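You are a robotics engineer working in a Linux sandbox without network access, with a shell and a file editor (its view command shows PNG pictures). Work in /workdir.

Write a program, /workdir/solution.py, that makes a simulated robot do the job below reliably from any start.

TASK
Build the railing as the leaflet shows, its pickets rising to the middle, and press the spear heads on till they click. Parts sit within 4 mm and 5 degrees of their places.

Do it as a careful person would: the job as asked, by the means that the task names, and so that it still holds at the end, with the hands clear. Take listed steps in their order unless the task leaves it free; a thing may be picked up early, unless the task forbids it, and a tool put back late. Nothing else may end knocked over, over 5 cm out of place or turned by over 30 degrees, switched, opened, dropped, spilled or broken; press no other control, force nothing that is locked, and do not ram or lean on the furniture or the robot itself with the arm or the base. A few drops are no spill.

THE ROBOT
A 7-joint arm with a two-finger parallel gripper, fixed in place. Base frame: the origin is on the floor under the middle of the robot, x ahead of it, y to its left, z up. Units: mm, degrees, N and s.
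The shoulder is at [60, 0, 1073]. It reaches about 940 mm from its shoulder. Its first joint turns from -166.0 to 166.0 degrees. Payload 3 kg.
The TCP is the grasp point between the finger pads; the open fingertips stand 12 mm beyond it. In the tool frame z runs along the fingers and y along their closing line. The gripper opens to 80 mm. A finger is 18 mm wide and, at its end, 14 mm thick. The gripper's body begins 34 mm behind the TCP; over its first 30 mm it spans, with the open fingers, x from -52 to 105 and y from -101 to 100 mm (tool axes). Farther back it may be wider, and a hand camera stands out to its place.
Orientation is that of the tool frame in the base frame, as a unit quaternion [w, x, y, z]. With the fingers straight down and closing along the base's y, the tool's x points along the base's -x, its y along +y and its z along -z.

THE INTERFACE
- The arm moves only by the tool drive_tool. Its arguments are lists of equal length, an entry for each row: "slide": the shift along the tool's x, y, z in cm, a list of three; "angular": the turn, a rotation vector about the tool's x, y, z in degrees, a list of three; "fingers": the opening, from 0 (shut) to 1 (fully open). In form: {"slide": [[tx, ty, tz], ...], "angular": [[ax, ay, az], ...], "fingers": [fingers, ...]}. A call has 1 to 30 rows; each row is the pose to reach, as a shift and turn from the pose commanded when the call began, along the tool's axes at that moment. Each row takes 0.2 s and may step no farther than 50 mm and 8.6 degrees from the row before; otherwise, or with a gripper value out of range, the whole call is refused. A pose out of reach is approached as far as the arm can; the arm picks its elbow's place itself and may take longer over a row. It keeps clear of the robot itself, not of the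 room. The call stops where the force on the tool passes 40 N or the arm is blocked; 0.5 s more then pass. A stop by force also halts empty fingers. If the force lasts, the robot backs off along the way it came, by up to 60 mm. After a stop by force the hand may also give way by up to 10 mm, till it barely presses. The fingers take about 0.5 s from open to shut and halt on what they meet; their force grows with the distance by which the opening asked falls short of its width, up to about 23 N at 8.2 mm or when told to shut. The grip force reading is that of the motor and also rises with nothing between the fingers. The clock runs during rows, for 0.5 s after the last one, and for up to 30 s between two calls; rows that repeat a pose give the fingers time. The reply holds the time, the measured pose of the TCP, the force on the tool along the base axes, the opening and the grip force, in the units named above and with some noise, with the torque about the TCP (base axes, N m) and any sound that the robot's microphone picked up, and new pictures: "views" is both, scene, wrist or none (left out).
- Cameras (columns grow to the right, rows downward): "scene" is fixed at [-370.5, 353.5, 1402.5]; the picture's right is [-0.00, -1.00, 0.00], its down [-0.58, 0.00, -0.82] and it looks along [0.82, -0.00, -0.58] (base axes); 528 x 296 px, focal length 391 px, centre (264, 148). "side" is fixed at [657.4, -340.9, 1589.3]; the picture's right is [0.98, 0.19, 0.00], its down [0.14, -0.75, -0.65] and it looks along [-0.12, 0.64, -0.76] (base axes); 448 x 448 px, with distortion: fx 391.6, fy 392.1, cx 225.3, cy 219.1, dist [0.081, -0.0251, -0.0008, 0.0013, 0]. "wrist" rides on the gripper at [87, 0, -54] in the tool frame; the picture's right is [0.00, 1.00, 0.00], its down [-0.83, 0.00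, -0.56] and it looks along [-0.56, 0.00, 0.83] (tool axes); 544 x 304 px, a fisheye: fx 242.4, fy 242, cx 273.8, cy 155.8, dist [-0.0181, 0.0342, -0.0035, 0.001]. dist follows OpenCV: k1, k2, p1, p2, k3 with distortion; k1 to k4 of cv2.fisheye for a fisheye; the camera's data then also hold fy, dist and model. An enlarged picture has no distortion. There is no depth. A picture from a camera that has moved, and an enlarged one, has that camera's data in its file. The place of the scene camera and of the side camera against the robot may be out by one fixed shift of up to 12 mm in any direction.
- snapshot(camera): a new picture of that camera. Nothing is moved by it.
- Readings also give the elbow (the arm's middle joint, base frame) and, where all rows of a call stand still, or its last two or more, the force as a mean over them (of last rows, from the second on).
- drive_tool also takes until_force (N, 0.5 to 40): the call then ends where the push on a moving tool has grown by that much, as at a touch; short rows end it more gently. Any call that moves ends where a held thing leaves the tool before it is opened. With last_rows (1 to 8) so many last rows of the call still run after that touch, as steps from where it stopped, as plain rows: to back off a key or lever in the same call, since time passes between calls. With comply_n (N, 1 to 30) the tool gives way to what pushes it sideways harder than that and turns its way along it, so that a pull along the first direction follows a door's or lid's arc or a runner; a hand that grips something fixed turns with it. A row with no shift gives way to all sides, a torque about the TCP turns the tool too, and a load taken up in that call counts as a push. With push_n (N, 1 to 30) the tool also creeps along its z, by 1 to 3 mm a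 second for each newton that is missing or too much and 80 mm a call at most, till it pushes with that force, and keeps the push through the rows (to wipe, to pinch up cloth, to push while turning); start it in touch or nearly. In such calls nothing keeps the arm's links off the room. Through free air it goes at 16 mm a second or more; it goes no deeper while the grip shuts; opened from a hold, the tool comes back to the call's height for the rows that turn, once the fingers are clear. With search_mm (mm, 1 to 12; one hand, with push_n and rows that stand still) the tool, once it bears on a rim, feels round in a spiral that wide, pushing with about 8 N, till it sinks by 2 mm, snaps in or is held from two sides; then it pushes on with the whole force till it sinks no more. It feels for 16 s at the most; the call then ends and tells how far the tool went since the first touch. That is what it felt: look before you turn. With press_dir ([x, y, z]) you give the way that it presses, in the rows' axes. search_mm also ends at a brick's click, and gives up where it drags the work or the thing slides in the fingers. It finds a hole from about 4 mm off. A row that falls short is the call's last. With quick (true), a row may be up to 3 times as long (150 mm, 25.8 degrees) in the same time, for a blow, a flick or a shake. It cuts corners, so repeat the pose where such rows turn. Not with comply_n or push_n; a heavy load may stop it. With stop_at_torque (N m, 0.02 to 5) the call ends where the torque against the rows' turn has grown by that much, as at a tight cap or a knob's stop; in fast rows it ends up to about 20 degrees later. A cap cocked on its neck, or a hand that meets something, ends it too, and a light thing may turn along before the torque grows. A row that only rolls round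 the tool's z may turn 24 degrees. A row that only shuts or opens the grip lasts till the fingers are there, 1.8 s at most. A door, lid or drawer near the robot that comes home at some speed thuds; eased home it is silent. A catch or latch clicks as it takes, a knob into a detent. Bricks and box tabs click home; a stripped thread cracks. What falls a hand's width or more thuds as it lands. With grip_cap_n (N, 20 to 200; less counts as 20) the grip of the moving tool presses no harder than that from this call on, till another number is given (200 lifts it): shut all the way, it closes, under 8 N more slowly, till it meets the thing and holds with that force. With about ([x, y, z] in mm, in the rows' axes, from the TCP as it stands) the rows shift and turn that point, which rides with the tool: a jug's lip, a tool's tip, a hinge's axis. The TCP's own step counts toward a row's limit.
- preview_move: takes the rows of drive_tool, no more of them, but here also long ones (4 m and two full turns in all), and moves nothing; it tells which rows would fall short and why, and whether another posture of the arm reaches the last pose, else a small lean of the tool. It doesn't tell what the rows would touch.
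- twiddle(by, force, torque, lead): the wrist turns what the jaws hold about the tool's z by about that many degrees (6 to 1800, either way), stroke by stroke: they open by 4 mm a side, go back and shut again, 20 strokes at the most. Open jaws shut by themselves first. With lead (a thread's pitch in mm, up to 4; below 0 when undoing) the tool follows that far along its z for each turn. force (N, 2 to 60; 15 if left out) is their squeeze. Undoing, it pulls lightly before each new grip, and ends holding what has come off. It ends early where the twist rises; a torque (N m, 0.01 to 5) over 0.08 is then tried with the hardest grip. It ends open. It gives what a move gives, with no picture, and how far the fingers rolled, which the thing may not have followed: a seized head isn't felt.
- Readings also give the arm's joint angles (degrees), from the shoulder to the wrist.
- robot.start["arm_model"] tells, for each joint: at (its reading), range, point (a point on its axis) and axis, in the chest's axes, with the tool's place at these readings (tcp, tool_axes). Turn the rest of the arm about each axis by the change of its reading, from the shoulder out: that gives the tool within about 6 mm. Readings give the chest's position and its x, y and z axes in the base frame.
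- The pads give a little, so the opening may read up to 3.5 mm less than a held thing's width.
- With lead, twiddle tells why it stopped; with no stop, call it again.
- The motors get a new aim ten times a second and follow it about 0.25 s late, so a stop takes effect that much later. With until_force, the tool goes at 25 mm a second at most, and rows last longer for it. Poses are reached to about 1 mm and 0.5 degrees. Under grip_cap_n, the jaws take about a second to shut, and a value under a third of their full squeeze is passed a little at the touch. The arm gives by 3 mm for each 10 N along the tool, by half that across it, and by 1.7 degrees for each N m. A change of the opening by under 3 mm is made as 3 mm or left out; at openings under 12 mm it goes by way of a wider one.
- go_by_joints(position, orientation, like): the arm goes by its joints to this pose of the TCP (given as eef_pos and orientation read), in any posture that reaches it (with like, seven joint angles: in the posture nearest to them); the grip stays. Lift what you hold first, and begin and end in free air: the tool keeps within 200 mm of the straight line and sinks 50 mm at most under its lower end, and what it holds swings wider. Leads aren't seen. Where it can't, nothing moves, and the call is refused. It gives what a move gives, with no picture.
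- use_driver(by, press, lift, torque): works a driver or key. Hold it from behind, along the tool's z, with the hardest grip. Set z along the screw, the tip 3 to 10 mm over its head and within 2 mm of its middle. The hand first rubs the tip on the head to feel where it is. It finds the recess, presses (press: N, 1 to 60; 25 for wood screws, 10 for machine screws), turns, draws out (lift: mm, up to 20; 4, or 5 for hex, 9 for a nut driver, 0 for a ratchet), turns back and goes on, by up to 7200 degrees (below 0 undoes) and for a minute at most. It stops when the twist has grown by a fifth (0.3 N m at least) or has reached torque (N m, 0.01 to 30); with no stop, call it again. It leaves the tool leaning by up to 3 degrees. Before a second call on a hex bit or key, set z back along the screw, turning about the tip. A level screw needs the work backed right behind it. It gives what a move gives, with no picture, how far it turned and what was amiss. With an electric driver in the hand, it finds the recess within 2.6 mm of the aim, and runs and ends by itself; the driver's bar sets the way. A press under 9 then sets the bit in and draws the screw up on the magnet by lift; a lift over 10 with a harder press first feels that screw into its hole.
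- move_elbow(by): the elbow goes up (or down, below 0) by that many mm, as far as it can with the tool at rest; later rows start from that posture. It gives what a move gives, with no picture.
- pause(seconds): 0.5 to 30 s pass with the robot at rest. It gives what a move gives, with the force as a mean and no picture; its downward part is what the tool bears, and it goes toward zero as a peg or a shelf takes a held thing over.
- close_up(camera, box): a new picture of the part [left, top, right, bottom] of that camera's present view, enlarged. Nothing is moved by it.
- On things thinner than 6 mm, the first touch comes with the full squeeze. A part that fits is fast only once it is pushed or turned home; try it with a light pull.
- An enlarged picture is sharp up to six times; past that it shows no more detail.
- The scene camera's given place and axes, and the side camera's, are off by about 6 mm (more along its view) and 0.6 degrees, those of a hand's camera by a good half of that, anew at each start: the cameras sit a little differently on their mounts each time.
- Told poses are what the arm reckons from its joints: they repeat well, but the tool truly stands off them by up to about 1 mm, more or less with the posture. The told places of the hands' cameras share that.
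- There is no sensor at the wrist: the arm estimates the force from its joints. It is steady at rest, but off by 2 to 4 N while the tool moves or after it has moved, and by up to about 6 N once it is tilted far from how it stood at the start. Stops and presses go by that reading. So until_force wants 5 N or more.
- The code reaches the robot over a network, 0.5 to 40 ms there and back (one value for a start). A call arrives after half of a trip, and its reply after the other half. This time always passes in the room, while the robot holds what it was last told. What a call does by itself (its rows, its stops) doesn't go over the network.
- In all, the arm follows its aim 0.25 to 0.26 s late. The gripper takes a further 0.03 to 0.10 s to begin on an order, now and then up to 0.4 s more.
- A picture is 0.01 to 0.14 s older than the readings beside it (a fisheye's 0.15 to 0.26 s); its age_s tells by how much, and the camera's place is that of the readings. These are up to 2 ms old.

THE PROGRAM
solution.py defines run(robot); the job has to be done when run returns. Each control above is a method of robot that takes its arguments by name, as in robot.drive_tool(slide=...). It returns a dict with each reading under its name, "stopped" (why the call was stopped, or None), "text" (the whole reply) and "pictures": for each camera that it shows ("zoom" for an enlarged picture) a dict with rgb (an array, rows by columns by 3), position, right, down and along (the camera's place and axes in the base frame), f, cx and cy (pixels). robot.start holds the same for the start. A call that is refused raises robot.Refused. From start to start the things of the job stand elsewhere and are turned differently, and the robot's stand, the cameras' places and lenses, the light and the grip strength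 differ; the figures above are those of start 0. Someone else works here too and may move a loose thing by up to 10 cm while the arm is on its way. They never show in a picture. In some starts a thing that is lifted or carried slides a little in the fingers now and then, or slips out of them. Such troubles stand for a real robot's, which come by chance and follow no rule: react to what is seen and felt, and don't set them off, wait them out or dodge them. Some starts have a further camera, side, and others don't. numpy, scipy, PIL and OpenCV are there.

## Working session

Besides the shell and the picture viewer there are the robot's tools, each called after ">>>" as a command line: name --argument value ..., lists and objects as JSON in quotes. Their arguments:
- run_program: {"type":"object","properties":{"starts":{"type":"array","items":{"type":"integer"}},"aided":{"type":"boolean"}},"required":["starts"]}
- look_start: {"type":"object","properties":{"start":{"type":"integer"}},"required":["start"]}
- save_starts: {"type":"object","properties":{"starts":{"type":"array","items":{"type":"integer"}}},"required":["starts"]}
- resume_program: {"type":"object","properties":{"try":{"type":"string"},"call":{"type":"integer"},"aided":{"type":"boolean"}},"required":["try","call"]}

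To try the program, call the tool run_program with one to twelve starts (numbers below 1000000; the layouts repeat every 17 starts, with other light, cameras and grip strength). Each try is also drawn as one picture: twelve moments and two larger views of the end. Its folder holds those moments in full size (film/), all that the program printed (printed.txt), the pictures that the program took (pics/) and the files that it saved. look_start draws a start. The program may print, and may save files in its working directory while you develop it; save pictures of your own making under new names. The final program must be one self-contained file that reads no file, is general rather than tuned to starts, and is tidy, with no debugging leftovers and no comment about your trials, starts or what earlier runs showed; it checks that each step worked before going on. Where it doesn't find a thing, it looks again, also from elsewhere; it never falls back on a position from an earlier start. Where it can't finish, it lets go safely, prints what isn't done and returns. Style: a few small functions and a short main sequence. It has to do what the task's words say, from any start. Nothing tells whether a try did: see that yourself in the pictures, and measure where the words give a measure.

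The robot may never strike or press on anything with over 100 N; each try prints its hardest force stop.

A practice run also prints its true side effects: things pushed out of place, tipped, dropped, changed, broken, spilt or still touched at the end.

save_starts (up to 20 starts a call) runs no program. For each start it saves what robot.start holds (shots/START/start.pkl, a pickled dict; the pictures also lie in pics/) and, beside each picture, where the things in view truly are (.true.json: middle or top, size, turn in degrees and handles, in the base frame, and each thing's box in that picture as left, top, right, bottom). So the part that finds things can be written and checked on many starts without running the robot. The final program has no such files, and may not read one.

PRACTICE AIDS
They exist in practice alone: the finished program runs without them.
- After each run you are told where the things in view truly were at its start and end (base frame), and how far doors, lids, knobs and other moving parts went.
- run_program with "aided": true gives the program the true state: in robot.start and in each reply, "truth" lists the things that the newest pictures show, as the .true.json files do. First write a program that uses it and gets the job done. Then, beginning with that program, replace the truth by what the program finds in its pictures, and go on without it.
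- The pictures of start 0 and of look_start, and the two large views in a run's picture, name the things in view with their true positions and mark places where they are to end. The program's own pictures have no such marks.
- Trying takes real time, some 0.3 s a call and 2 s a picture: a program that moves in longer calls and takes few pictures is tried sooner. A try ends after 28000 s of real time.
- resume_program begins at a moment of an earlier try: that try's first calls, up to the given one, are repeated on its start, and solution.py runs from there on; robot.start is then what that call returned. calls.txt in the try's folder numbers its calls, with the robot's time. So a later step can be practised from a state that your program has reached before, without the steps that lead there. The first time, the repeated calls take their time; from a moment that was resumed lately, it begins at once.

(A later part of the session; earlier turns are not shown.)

View /workdir/tmp/a.png

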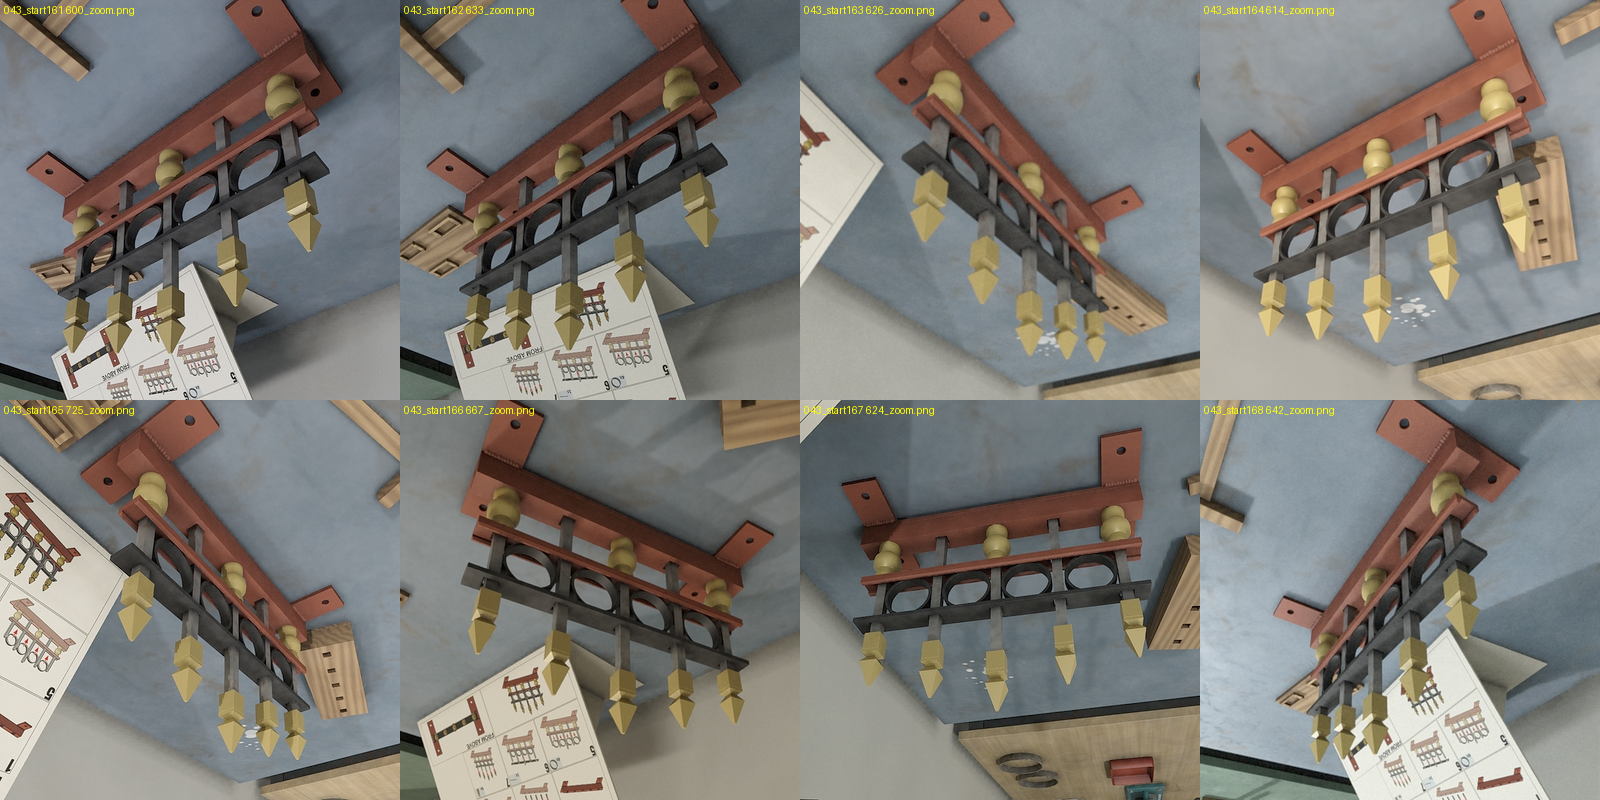

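>>> run_program --starts '[169,170,171,172,173,174,175,177]' --aided false

```text
start 169: the program ran to its end; ended at 1416 s after 760 calls; force stops 0; side effects: none; picture: runs/044_start169/film.png
truly, at the start (base frame, mm): bottom rail middle [649.0, 69.0, 759.0], turned -104.0 degrees; short picket middle [716.0, 413.0, 830.0], turned -71.0 degrees; medium picket middle [756.0, 294.0, 840.0], turned -71.0 degrees; long picket middle [702.0, 453.0, 850.0], turned -71.0 degrees; medium picket middle [729.0, 373.0, 840.0], turned -71.0 degrees; short picket middle [743.0, 333.0, 830.0], turned -71.0 degrees; cast collar middle [456.0, 299.0, 765.0], turned 133.0 degrees; cast collar middle [583.0, 393.0, 765.0], turned 15.0 degrees; cast collar middle [732.0, 573.0, 765.0], turned -94.0 degrees; channel rail middle [496.0, 84.0, 759.0], turned -86.0 degrees; flat rail middle [440.0, 79.0, 756.0], turned -86.0 degrees; iron ring middle [663.0, -251.0, 774.0], turned -95.0 degrees; iron ring middle [719.0, -256.0, 774.0], turned -95.0 degrees; iron ring middle [655.0, -334.0, 774.0], turned -95.0 degrees; iron ring middle [711.0, -340.0, 774.0], turned -95.0 degrees; spear head middle [457.0, -205.0, 749.0], turned -110.0 degrees
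truly, at the end (base frame, mm): bottom rail middle [649.0, 69.0, 759.0], turned -104.0 degrees; short picket middle [618.0, -55.0, 837.0], turned -104.0 degrees; medium picket middle [665.0, 131.0, 847.0], turned -14.0 degrees; long picket middle [649.0, 69.0, 857.0], turned -14.0 degrees; medium picket middle [633.0, 7.0, 847.0], turned -14.0 degrees; short picket middle [680.0, 193.0, 837.0], turned -104.0 degrees; cast collar middle [650.0, 70.0, 803.0], turned 76.0 degrees; cast collar middle [680.0, 193.0, 803.0], turned -105.0 degrees; cast collar middle [617.0, -55.0, 803.0], turned -14.0 degrees; channel rail middle [649.0, 69.0, 833.0], turned 76.0 degrees; flat rail middle [650.0, 70.0, 887.0], turned -104.0 degrees; iron ring middle [673.0, 163.0, 859.0], turned 75.0 degrees; iron ring middle [625.0, -23.0, 859.0], turned -104.0 degrees; iron ring middle [658.0, 101.0, 859.0], turned 76.0 degrees; iron ring middle [642.0, 39.0, 859.0], turned 76.0 degrees; spear head middle [649.0, 69.0, 971.0], turned 166.0 degrees

start 170: the program ran to its end; ended at 1201 s after 688 calls; force stops 0; side effects: none; picture: runs/044_start170/film.png
truly, at the start (base frame, mm): bottom rail middle [452.0, 371.0, 759.0], turned -43.0 degrees; short picket middle [247.0, 634.0, 830.0], turned -47.0 degrees; medium picket middle [333.0, 541.0, 840.0], turned -47.0 degrees; long picket middle [219.0, 665.0, 850.0], turned -47.0 degrees; medium picket middle [276.0, 603.0, 840.0], turned -47.0 degrees; short picket middle [304.0, 572.0, 830.0], turned -47.0 degrees; cast collar middle [223.0, 429.0, 765.0], turned -176.0 degrees; cast collar middle [582.0, 475.0, 765.0], turned 114.0 degrees; cast collar middle [137.0, 608.0, 765.0], turned -45.0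 degrees; channel rail middle [347.0, 280.0, 759.0], turned -47.0 degrees; flat rail middle [306.0, 242.0, 756.0], turned -47.0 degrees; iron ring middle [639.0, 238.0, 774.0], turned -81.0 degrees; iron ring middle [694.0, 247.0, 774.0], turned -81.0 degrees; iron ring middle [652.0, 155.0, 774.0], turned -81.0 degrees; iron ring middle [707.0, 164.0, 774.0], turned -81.0 degrees; spear head middle [575.0, -51.0, 749.0], turned -25.0 degrees
truly, at the end (base frame, mm): bottom rail middle [452.0, 371.0, 759.0], turned -43.0 degrees; short picket middle [357.0, 457.0, 837.0], turned -42.0 degrees; medium picket middle [499.0, 327.0, 847.0], turned -43.0 degrees; long picket middle [452.0, 370.0, 857.0], turned -133.0 degrees; medium picket middle [404.0, 414.0, 847.0], turned -43.0 degrees; short picket middle [545.0, 284.0, 837.0], turned -42.0 degrees; cast collar middle [357.0, 457.0, 803.0], turned 138.0 degrees; cast collar middle [451.0, 370.0, 803.0], turned 138.0 degrees; cast collar middle [546.0, 283.0, 803.0], turned -132.0 degrees; channel rail middle [451.0, 370.0, 833.0], turned 137.0 degrees; flat rail middle [452.0, 370.0, 887.0], turned -43.0 degrees; iron ring middle [428.0, 391.0, 859.0], turned -43.0 degrees; iron ring middle [381.0, 435.0, 859.0], turned -43.0 degrees; iron ring middle [475.0, 348.0, 859.0], turned 135.0 degrees; iron ring middle [522.0, 305.0, 859.0], turned -43.0 degrees; spear head middle [357.0, 457.0, 931.0], turned 137.0 degrees

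start 171: the program ran to its end; ended at 917 s after 552 calls; force stops 0; side effects: none; picture: runs/044_start171/film.png
truly, at the start (base frame, mm): bottom rail middle [536.0, 469.0, 759.0], turned -40.0 degrees; short picket middle [284.0, 752.0, 830.0], turned -36.0 degrees; medium picket middle [386.0, 678.0, 840.0], turned -36.0 degrees; long picket middle [250.0, 777.0, 850.0], turned -36.0 degrees; medium picket middle [318.0, 727.0, 840.0], turned -36.0 degrees; short picket middle [352.0, 703.0, 830.0], turned -36.0 degrees; cast collar middle [191.0, 638.0, 765.0], turned -50.0 degrees; cast collar middle [276.0, 532.0, 765.0], turned 115.0 degrees; cast collar middle [631.0, 654.0, 765.0], turned -116.0 degrees; channel rail middle [400.0, 390.0, 759.0], turned -48.0 degrees; flat rail middle [358.0, 352.0, 756.0], turned -48.0 degrees; iron ring middle [744.0, 267.0, 774.0], turned -46.0 degrees; iron ring middle [785.0, 306.0, 774.0], turned -46.0 degrees; iron ring middle [803.0, 207.0, 774.0], turned -46.0 degrees; iron ring middle [843.0, 246.0, 774.0], turned -46.0 degrees; spear head middle [732.0, 204.0, 749.0], turned 145.0 degrees
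truly, at the end (base frame, mm): bottom rail middle [536.0, 469.0, 759.0], turned -40.0 degrees; short picket middle [438.0, 552.0, 837.0], turned -40.0 degrees; medium picket middle [584.0, 427.0, 847.0], turned 50.0 degrees; long picket middle [536.0, 469.0, 857.0], turned -130.0 degrees; medium picket middle [487.0, 510.0, 847.0], turned -40.0 degrees; short picket middle [633.0, 386.0, 837.0], turned -40.0 degrees; cast collar middle [634.0, 386.0, 803.0], turned -40.0 degrees; cast collar middle [535.0, 469.0, 803.0], turned -130.0 degrees; cast collar middle [438.0, 552.0, 803.0], turned -129.0 degrees; channel rail middle [536.0, 469.0, 833.0], turned 140.0 degrees; flat rail middle [536.0, 469.0, 887.0], turned -40.0 degrees; iron ring middle [608.0, 407.0, 859.0], turned -40.0 degrees; iron ring middle [463.0, 531.0, 859.0], turned -40.0 degrees; iron ring middle [560.0, 448.0, 859.0], turned 140.0 degrees; iron ring middle [512.0, 490.0, 859.0], turned -39.0 degrees; spear head middle [633.0, 386.0, 931.0], turned -130.0 degrees

start 172: the program ran to its end; ended at 1407 s after 754 calls; force stops 0; side effects: none; picture: runs/044_start172/film.png
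truly, at the start (base frame, mm): bottom rail middle [544.0, 551.0, 759.0], turned 45.0 degrees; short picket middle [256.0, 716.0, 830.0], turned -53.0 degrees; medium picket middle [332.0, 616.0, 840.0], turned -53.0 degrees; long picket middle [231.0, 750.0, 850.0], turned -53.0 degrees; medium picket middle [281.0, 683.0, 840.0], turned -53.0 degrees; short picket middle [307.0, 649.0, 830.0], turned -53.0 degrees; cast collar middle [384.0, 745.0, 765.0], turned 14.0 degrees; cast collar middle [174.0, 589.0, 765.0], turned -109.0 degrees; cast collar middle [137.0, 852.0, 765.0], turned 158.0 degrees; channel rail middle [401.0, 404.0, 759.0], turned -41.0 degrees; flat rail middle [364.0, 362.0, 756.0], turned -41.0 degrees; iron ring middle [720.0, 289.0, 774.0], turned -48.0 degrees; iron ring middle [761.0, 326.0, 774.0], turned -48.0 degrees; iron ring middle [775.0, 226.0, 774.0], turned -48.0 degrees; iron ring middle [817.0, 263.0, 774.0], turned -48.0 degrees; spear head middle [618.0, 168.0, 749.0], turned 136.0 degrees
truly, at the end (base frame, mm): bottom rail middle [544.0, 551.0, 759.0], turned 45.0 degrees; short picket middle [453.0, 460.0, 837.0], turned -135.0 degrees; medium picket middle [589.0, 596.0, 847.0], turned -135.0 degrees; long picket middle [544.0, 551.0, 857.0], turned 134.0 degrees; medium picket middle [498.0, 505.0, 847.0], turned -135.0 degrees; short picket middle [635.0, 641.0, 837.0], turned -135.0 degrees; cast collar middle [544.0, 551.0, 803.0], turned 45.0 degrees; cast collar middle [635.0, 641.0, 803.0], turned -45.0 degrees; cast collar middle [453.0, 460.0, 803.0], turned 45.0 degrees; channel rail middle [544.0, 551.0, 833.0], turned 45.0 degrees; flat rail middle [544.0, 551.0, 887.0], turned 45.0 degrees; iron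 ring middle [612.0, 618.0, 859.0], turned 44.0 degrees; iron ring middle [521.0, 528.0, 859.0], turned 45.0 degrees; iron ring middle [567.0, 574.0, 859.0], turned -135.0 degrees; iron ring middle [475.0, 483.0, 859.0], turned -134.0 degrees; spear head middle [634.0, 641.0, 931.0], turned -45.0 degrees

start 173: the program ran to its end; ended at 1928 s after 1015 calls; force stops 0; side effects: rl picket1 is still touched; picture: runs/044_start173/film.png
truly, at the start (base frame, mm): bottom rail middle [398.0, 490.0, 759.0], turned -41.0 degrees; short picket middle [185.0, 744.0, 830.0], turned -43.0 degrees; medium picket middle [278.0, 659.0, 840.0], turned -43.0 degrees; long picket middle [155.0, 772.0, 850.0], turned -43.0 degrees; medium picket middle [216.0, 716.0, 840.0], turned -43.0 degrees; short picket middle [247.0, 687.0, 830.0], turned -43.0 degrees; cast collar middle [52.0, 687.0, 765.0], turned 111.0 degrees; cast collar middle [271.0, 777.0, 765.0], turned 71.0 degrees; cast collar middle [52.0, 573.0, 765.0], turned -142.0 degrees; channel rail middle [296.0, 428.0, 759.0], turned -43.0 degrees; flat rail middle [258.0, 387.0, 756.0], turned -43.0 degrees; iron ring middle [620.0, 276.0, 774.0], turned -38.0 degrees; iron ring middle [655.0, 320.0, 774.0], turned -38.0 degrees; iron ring middle [686.0, 224.0, 774.0], turned -38.0 degrees; iron ring middle [721.0, 268.0, 774.0], turned -38.0 degrees; spear head middle [571.0, 540.0, 749.0], turned 146.0 degrees
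truly, at the end (base frame, mm): bottom rail middle [398.0, 490.0, 759.0], turned -41.0 degrees; short picket middle [494.0, 407.0, 837.0], turned 139.0 degrees; medium picket middle [109.0, 861.0, 1037.0], turned -75.0 degrees; long picket middle [398.0, 490.0, 857.0], turned 139.0 degrees; medium picket middle [349.0, 533.0, 847.0], turned -40.0 degrees; short picket middle [301.0, 575.0, 837.0], turned -130.0 degrees; cast collar middle [52.0, 687.0, 765.0], turned 111.0 degrees; cast collar middle [271.0, 777.0, 765.0], turned 71.0 degrees; cast collar middle [52.0, 573.0, 765.0], turned -142.0 degrees; channel rail middle [617.0, 85.0, 745.0], turned 134.0 degrees; flat rail middle [258.0, 387.0, 756.0], turned -43.0 degrees; iron ring middle [620.0, 276.0, 774.0], turned -38.0 degrees; iron ring middle [655.0, 320.0, 774.0], turned -38.0 degrees; iron ring middle [686.0, 224.0, 774.0], turned -38.0 degrees; iron ring middle [721.0, 268.0, 774.0], turned -38.0 degrees; spear head middle [776.0, 101.0, 749.0], turned 45.0 degrees
Stopped because the arm was stopped on its way. Not done: medium picket, collar, collar, collar, channel rail, ring, ring, ring, ring, flat rail, spear head, spear head, spear head, spear head, spear head.
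The hand could not be taken away: the arm was stopped on its way.

start 174: the program ran to its end; ended at 1192 s after 681 calls; force stops 0; side effects: none; picture: runs/044_start174/film.png
truly, at the start (base frame, mm): bottom rail middle [385.0, 489.0, 759.0], turned -41.0 degrees; short picket middle [166.0, 741.0, 830.0], turned -24.0 degrees; medium picket middle [281.0, 689.0, 840.0], turned -24.0 degrees; long picket middle [128.0, 758.0, 850.0], turned -24.0 degrees; medium picket middle [204.0, 723.0, 840.0], turned -24.0 degrees; short picket middle [243.0, 706.0, 830.0], turned -24.0 degrees; cast collar middle [125.0, 540.0, 765.0], turned 43.0 degrees; cast collar middle [178.0, 581.0, 765.0], turned 170.0 degrees; cast collar middle [422.0, 658.0, 765.0], turned -36.0 degrees; channel rail middle [287.0, 389.0, 759.0], turned -40.0 degrees; flat rail middle [251.0, 346.0, 756.0], turned -40.0 degrees; iron ring middle [584.0, 236.0, 774.0], turned -10.0 degrees; iron ring middle [594.0, 291.0, 774.0], turned -10.0 degrees; iron ring middle [667.0, 222.0, 774.0], turned -10.0 degrees; iron ring middle [677.0, 277.0, 774.0], turned -10.0 degrees; spear head middle [696.0, 98.0, 749.0], turned 48.0 degrees
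truly, at the end (base frame, mm): bottom rail middle [385.0, 489.0, 759.0], turned -41.0 degrees; short picket middle [482.0, 404.0, 837.0], turned -131.0 degrees; medium picket middle [337.0, 531.0, 847.0], turned -41.0 degrees; long picket middle [385.0, 488.0, 857.0], turned -41.0 degrees; medium picket middle [433.0, 447.0, 847.0], turned -41.0 degrees; short picket middle [289.0, 573.0, 837.0], turned -131.0 degrees; cast collar middle [288.0, 573.0, 803.0], turned -41.0 degrees; cast collar middle [385.0, 488.0, 803.0], turned 141.0 degrees; cast collar middle [482.0, 404.0, 803.0], turned -42.0 degrees; channel rail middle [386.0, 489.0, 833.0], turned 139.0 degrees; flat rail middle [386.0, 489.0, 887.0], turned -41.0 degrees; iron ring middle [410.0, 467.0, 859.0], turned -41.0 degrees; iron ring middle [458.0, 427.0, 859.0], turned 139.0 degrees; iron ring middle [313.0, 553.0, 859.0], turned 139.0 degrees; iron ring middle [363.0, 509.0, 859.0], turned 139.0 degrees; spear head middle [289.0, 573.0, 931.0], turned 138.0 degrees

start 175: the program ran to its end; ended at 1913 s after 748 calls; force stops 0; side effects: none; picture: runs/044_start175/film.png
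truly, at the start (base frame, mm): bottom rail middle [534.0, 480.0, 759.0], turned 150.0 degrees; short picket middle [292.0, 726.0, 830.0], turned -45.0 degrees; medium picket middle [381.0, 637.0, 840.0], turned -45.0 degrees; long picket middle [262.0, 756.0, 850.0], turned -45.0 degrees; medium picket middle [322.0, 696.0, 840.0], turned -45.0 degrees; short picket middle [351.0, 667.0, 830.0], turned -45.0 degrees; cast collar middle [250.0, 446.0, 765.0], turned 2.0 degrees; cast collar middle [267.0, 604.0, 765.0], turned -79.0 degrees; cast collar middle [583.0, 723.0, 765.0], turned -163.0 degrees; channel rail middle [458.0, 344.0, 759.0], turned -42.0 degrees; flat rail middle [421.0, 302.0, 756.0], turned -42.0 degrees; iron ring middle [763.0, 262.0, 774.0], turned -78.0 degrees; iron ring middle [818.0, 274.0, 774.0], turned -78.0 degrees; iron ring middle [781.0, 180.0, 774.0], turned -78.0 degrees; iron ring middle [836.0, 192.0, 774.0], turned -78.0 degrees; spear head middle [590.0, 171.0, 749.0], turned 121.0 degrees
truly, at the end (base frame, mm): bottom rail middle [534.0, 480.0, 759.0], turned 150.0 degrees; short picket middle [423.0, 543.0, 837.0], turned 60.0 degrees; medium picket middle [590.0, 448.0, 847.0], turned -30.0 degrees; long picket middle [534.0, 480.0, 857.0], turned -120.0 degrees; medium picket middle [479.0, 512.0, 847.0], turned 60.0 degrees; short picket middle [646.0, 417.0, 837.0], turned -120.0 degrees; cast collar middle [534.0, 481.0, 803.0], turned -119.0 degrees; cast collar middle [645.0, 417.0, 803.0], turned -119.0 degrees; cast collar middle [561.0, 747.0, 755.0], turned -139.0 degrees; channel rail middle [458.0, 344.0, 759.0], turned -42.0 degrees; flat rail middle [421.0, 302.0, 756.0], turned -42.0 degrees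; iron ring middle [763.0, 262.0, 774.0], turned -78.0 degrees; iron ring middle [818.0, 274.0, 774.0], turned -78.0 degrees; iron ring middle [781.0, 180.0, 774.0], turned -78.0 degrees; iron ring middle [836.0, 192.0, 774.0], turned -78.0 degrees; spear head middle [590.0, 171.0, 749.0], turned 121.0 degrees
Stopped because no collar is in sight and within reach. Not done: collar, channel rail, ring, ring, ring, ring, flat rail, spear head, spear head, spear head, spear head, spear head.

start 177: the program ran to its end; ended at 1123 s after 635 calls; force stops 0; side effects: none; picture: runs/044_start177/film.png
truly, at the start (base frame, mm): bottom rail middle [518.0, 454.0, 759.0], turned 138.0 degrees; short picket middle [279.0, 749.0, 830.0], turned -81.0 degrees; medium picket middle [299.0, 624.0, 840.0], turned -81.0 degrees; long picket middle [272.0, 790.0, 850.0], turned -81.0 degrees; medium picket middle [286.0, 707.0, 840.0], turned -81.0 degrees; short picket middle [293.0, 666.0, 830.0], turned -81.0 degrees; cast collar middle [132.0, 559.0, 765.0], turned 8.0 degrees; cast collar middle [59.0, 640.0, 765.0], turned 20.0 degrees; cast collar middle [347.0, 452.0, 765.0], turned -150.0 degrees; channel rail middle [320.0, 319.0, 759.0], turned -41.0 degrees; flat rail middle [283.0, 277.0, 756.0], turned -41.0 degrees; iron ring middle [661.0, 257.0, 774.0], turned -43.0 degrees; iron ring middle [699.0, 298.0, 774.0], turned -43.0 degrees; iron ring middle [722.0, 200.0, 774.0], turned -43.0 degrees; iron ring middle [761.0, 241.0, 774.0], turned -43.0 degrees; spear head middle [427.0, 135.0, 749.0], turned -73.0 degrees
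truly, at the end (base frame, mm): bottom rail middle [518.0, 454.0, 759.0], turned 138.0 degrees; short picket middle [612.0, 367.0, 837.0], turned 47.0 degrees; medium picket middle [565.0, 411.0, 847.0], turned -42.0 degrees; long picket middle [518.0, 454.0, 857.0], turned -43.0 degrees; medium picket middle [471.0, 497.0, 847.0], turned -43.0 degrees; short picket middle [423.0, 540.0, 837.0], turned -133.0 degrees; cast collar middle [424.0, 540.0, 803.0], turned -43.0 degrees; cast collar middle [612.0, 368.0, 803.0], turned -43.0 degrees; cast collar middle [518.0, 453.0, 803.0], turned -134.0 degrees; channel rail middle [518.0, 454.0, 833.0], turned -43.0 degrees; flat rail middle [518.0, 455.0, 887.0], turned -42.0 degrees; iron ring middle [446.0, 519.0, 859.0], turned -43.0 degrees; iron ring middle [541.0, 432.0, 859.0], turned -43.0 degrees; iron ring middle [588.0, 389.0, 859.0], turned 137.0 degrees; iron ring middle [494.0, 477.0, 859.0], turned 138.0 degrees; spear head middle [471.0, 497.0, 951.0], turned -133.0 degrees
```

```bash
cd /workdir; ls runs/044_start173/pics | wc -l; ls runs/044_start175/pics | wc -l; tail -45 runs/044_start173/calls.txt | tr '\n' ';'; cat tools/sheet.py; ls runs/044_start173/pics | head -8; cat runs/044_start173/pics/$(ls runs/044_start173/pics | grep zoom | grep json | tail -1)
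```

```text
396
418
917 1813.3 s close_up;918 1815.1 s go_by_joints;919 1816.1 s pause;920 1816.1 s close_up;921 1817.7 s go_by_joints;922 1818.7 s pause;923 1818.7 s close_up;924 1820.3 s go_by_joints;925 1821.4 s pause;926 1821.4 s close_up;927 1826.8 s go_by_joints;928 1827.8 s pause;929 1827.8 s close_up;930 1830.3 s go_by_joints;931 1831.3 s pause;932 1831.3 s close_up;933 1833.1 s go_by_joints;934 1834.1 s pause;935 1834.1 s close_up;936 1836.0 s go_by_joints;937 1837.0 s pause;938 1837.0 s close_up;939 1871.3 s go_by_joints;940 1872.3 s pause;941 1872.3 s close_up;942 1874.0 s drive_tool;943 1877.5 s drive_tool;944 1878.8 s drive_tool;945 1880.5 s drive_tool;946 1881.8 s drive_tool;947 1884.2 s go_by_joints;948 1885.7 s go_by_joints;949 1889.0 s drive_tool;950 1893.4 s drive_tool;951 1895.5 s drive_tool;952 1898.0 s go_by_joints;953 1903.0 s drive_tool;954 1910.3 s go_by_joints;955 1913.1 s drive_tool;956 1915.3 s drive_tool;957 1917.3 s drive_tool;958 1918.8 s drive_tool;959 1922.5 s drive_tool;960 1925.4 s drive_tool;961 1927.6 s drive_tool;import sys, glob, numpy as np
from PIL import Image, ImageDraw
run=sys.argv[1]; a,b=int(sys.argv[2]),int(sys.argv[3]); n=int(sys.argv[4]) if len(sys.argv)>4 else 200
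ps=sorted(glob.glob(run+"/pics/*zoom*.png"), key=lambda s:int(s.split("/")[-1].split("_")[0]))
print(len(ps)); ps=list(enumerate(ps))[a:b]
cols=1600//n
M = Image.new("RGB", (cols*n, n*((len(ps)+cols-1)//cols)))
for i,(k,p) in enumerate(ps):
    im = Image.open(p).convert("RGB").resize((n, n), Image.LANCZOS)
    im = Image.fromarray(np.uint8(255*(np.array(im)/255.)**0.7))
    ImageDraw.Draw(im).text((4,4), f"{k} "+p.split("/")[-1][:-9], fill=(255,255,0))
    M.paste(im, (i%cols*n, i//cols*n))
M.save("tmp/a.png")
000_scene.json
000_scene.png
000_side.json
000_side.png
000_wrist.json
000_wrist.png
004_zoom.json
004_zoom.png
{"position": [432.9, 631.7, 916.8], "right": [-0.6712, -0.7413, 0.0033], "down": [-0.7322, 0.6637, 0.153], "along": [-0.1155, 0.1003, -0.9882], "f": 351.3, "cx": 272.6, "cy": 312.8, "age_s": 0.219}
```

View /workdir/runs/044_start173/film.png

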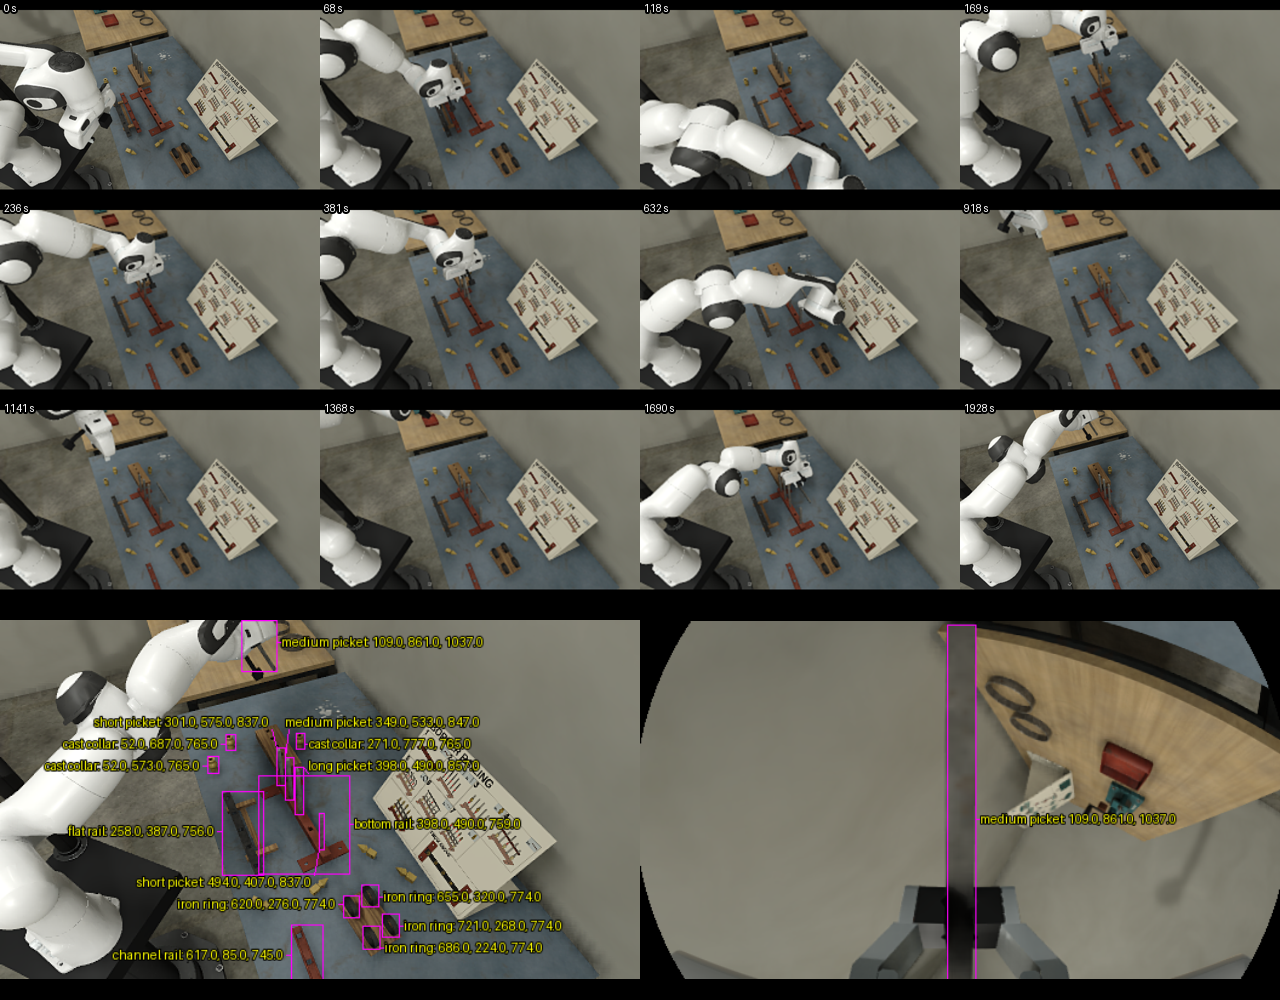

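View /workdir/runs/044_start175/film.png

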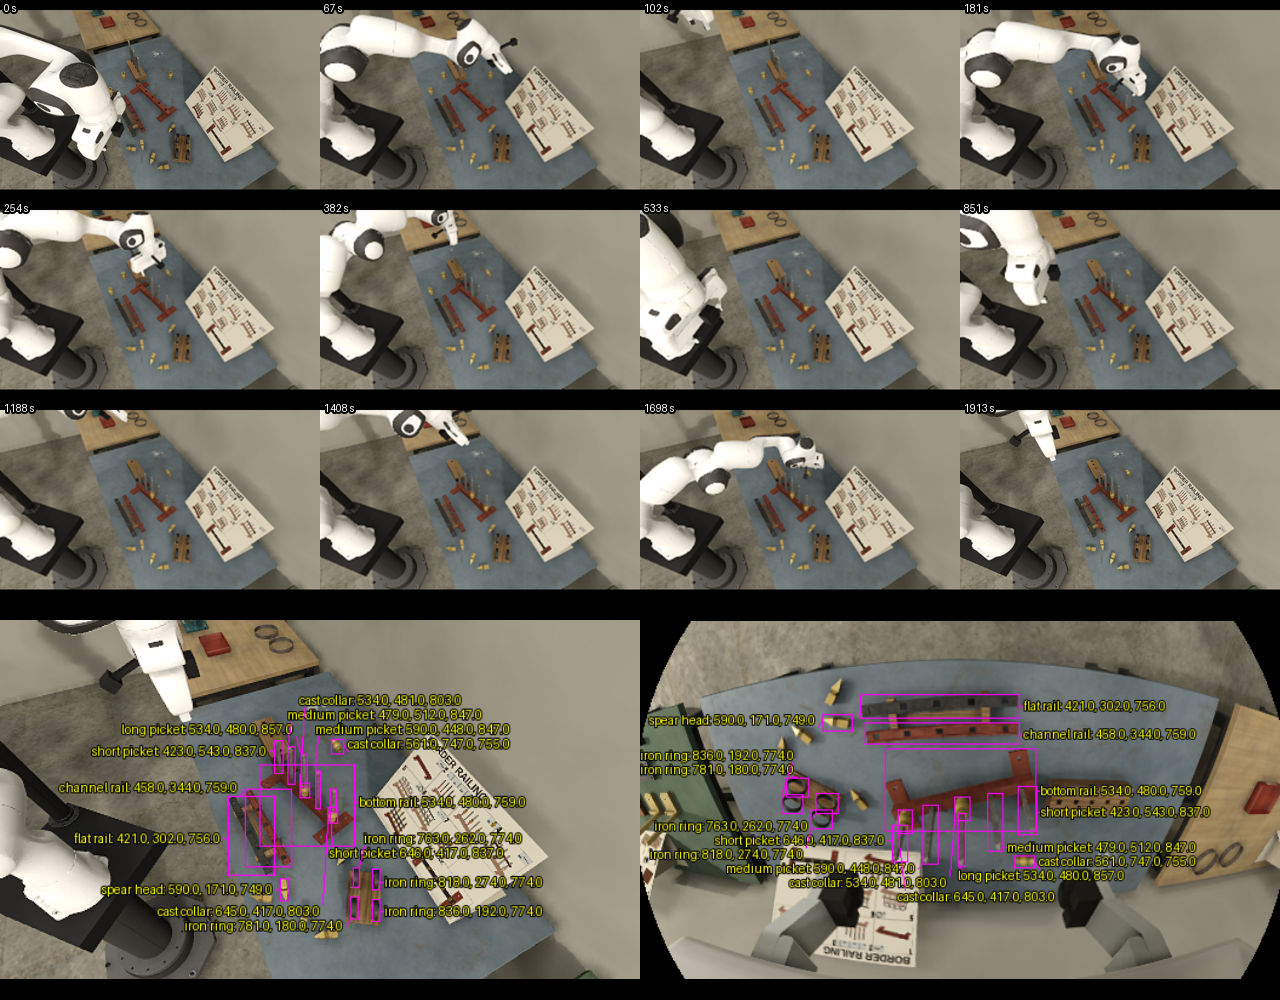

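```bash
cd /workdir && rm -f tmp/a.png; python tools/sheet.py runs/044_start173 25 195 114; cp tmp/a.png tmp/b.png; rm tmp/a.png; python tools/sheet.py runs/044_start175 9 107 114; wc -l runs/044_start173/calls.txt runs/043_start161/calls.txt; awk '{printf "%s:%s:%s ", $1,int($2),substr($4,1,2)}' runs/044_start173/calls.txt | cut -d' ' -f 640-961 | sed 's/[0-9]*:[0-9]*:pa [0-9]*:[0-9]*:cl/L/g'
```

```text
195
206
  961 runs/044_start173/calls.txt
  550 runs/043_start161/calls.txt
 1511 total
L 642:1246:go L 645:1253:go L 648:1255:go L 651:1259:go L 654:1261:go L 657:1296:go L 660:1299:dr 661:1303:dr 662:1304:dr 663:1306:dr 664:1307:dr 665:1309:go 666:1311:go 667:1312:go 668:1315:dr 669:1316:dr 670:1319:dr 671:1320:dr 672:1321:dr 673:1324:dr L 676:1327:dr 677:1331:go 678:1333:go 679:1335:go 680:1335:dr 681:1339:dr 682:1340:dr 683:1342:dr 684:1343:dr 685:1344:go 686:1348:go 687:1350:go L 690:1353:go L 693:1356:go L 696:1359:go L 699:1361:go L 702:1368:go L 705:1371:go L 708:1374:go L 711:1377:go L 714:1411:go 715:1413:go L 718:1416:dr 719:1420:dr 720:1421:dr 721:1423:dr 722:1424:dr 723:1427:go 724:1428:go 725:1430:go 726:1432:go 727:1433:dr 728:1435:dr 729:1437:dr L 732:1439:dr 733:1443:go 734:1446:go 735:1447:go 736:1448:dr 737:1452:dr 738:1453:dr 739:1454:dr 740:1456:dr 741:1457:go 742:1460:go 743:1462:go L 746:1465:go L 749:1468:go L 752:1470:go L 755:1473:go L 758:1480:go L 761:1482:go L 764:1486:go L 767:1488:go L 770:1524:go L 773:1526:dr 774:1530:dr 775:1531:dr 776:1533:dr 777:1534:dr 778:1537:go 779:1538:go 780:1541:dr 781:1546:dr 782:1548:dr 783:1549:dr 784:1551:dr 785:1552:dr 786:1556:dr 787:1558:dr 788:1560:dr 789:1563:dr 790:1565:go 791:1567:go 792:1568:go 793:1569:go 794:1570:dr 795:1574:dr 796:1575:dr 797:1576:dr 798:1578:dr 799:1579:go 800:1581:go 801:1583:go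 L 804:1586:go L 807:1589:go L 810:1592:go L 813:1595:go L 816:1601:go L 819:1605:go L 822:1607:go L 825:1610:go L 828:1644:go 829:1646:go L 832:1649:dr 833:1652:dr 834:1655:dr 835:1656:dr 836:1657:dr 837:1660:go 838:1663:go 839:1665:dr 840:1666:dr 841:1668:dr 842:1669:dr 843:1671:dr 844:1673:dr L 847:1676:dr 848:1680:go 849:1683:go 850:1684:go 851:1685:dr 852:1689:dr 853:1690:dr 854:1691:dr 855:1693:dr 856:1694:go 857:1696:go 858:1698:go L 861:1701:go L 864:1704:go L 867:1706:go L 870:1709:go L 873:1716:go L 876:1719:go L 879:1722:go L 882:1725:go L 885:1761:go L 888:1763:dr 889:1767:dr 890:1768:dr 891:1770:dr 892:1771:dr 893:1774:go 894:1776:go 895:1777:go 896:1779:dr 897:1781:dr 898:1783:dr L 901:1785:dr 902:1789:go 903:1792:go 904:1794:go 905:1794:dr 906:1798:dr 907:1799:dr 908:1800:dr 909:1802:dr 910:1803:go 911:1806:go 912:1808:go L 915:1812:go L 918:1815:go L 921:1817:go L 924:1820:go L 927:1826:go L 930:1830:go L 933:1833:go L 936:1836:go L 939:1871:go L 942:1874:dr 943:1877:dr 944:1878:dr 945:1880:dr 946:1881:dr 947:1884:go 948:1885:go 949:1889:dr 950:1893:dr 951:1895:dr 952:1898:go 953:1903:dr 954:1910:go 955:1913:dr 956:1915:dr 957:1917:dr 958:1918:dr 959:1922:dr 960:1925:dr 961:1927:dr
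```

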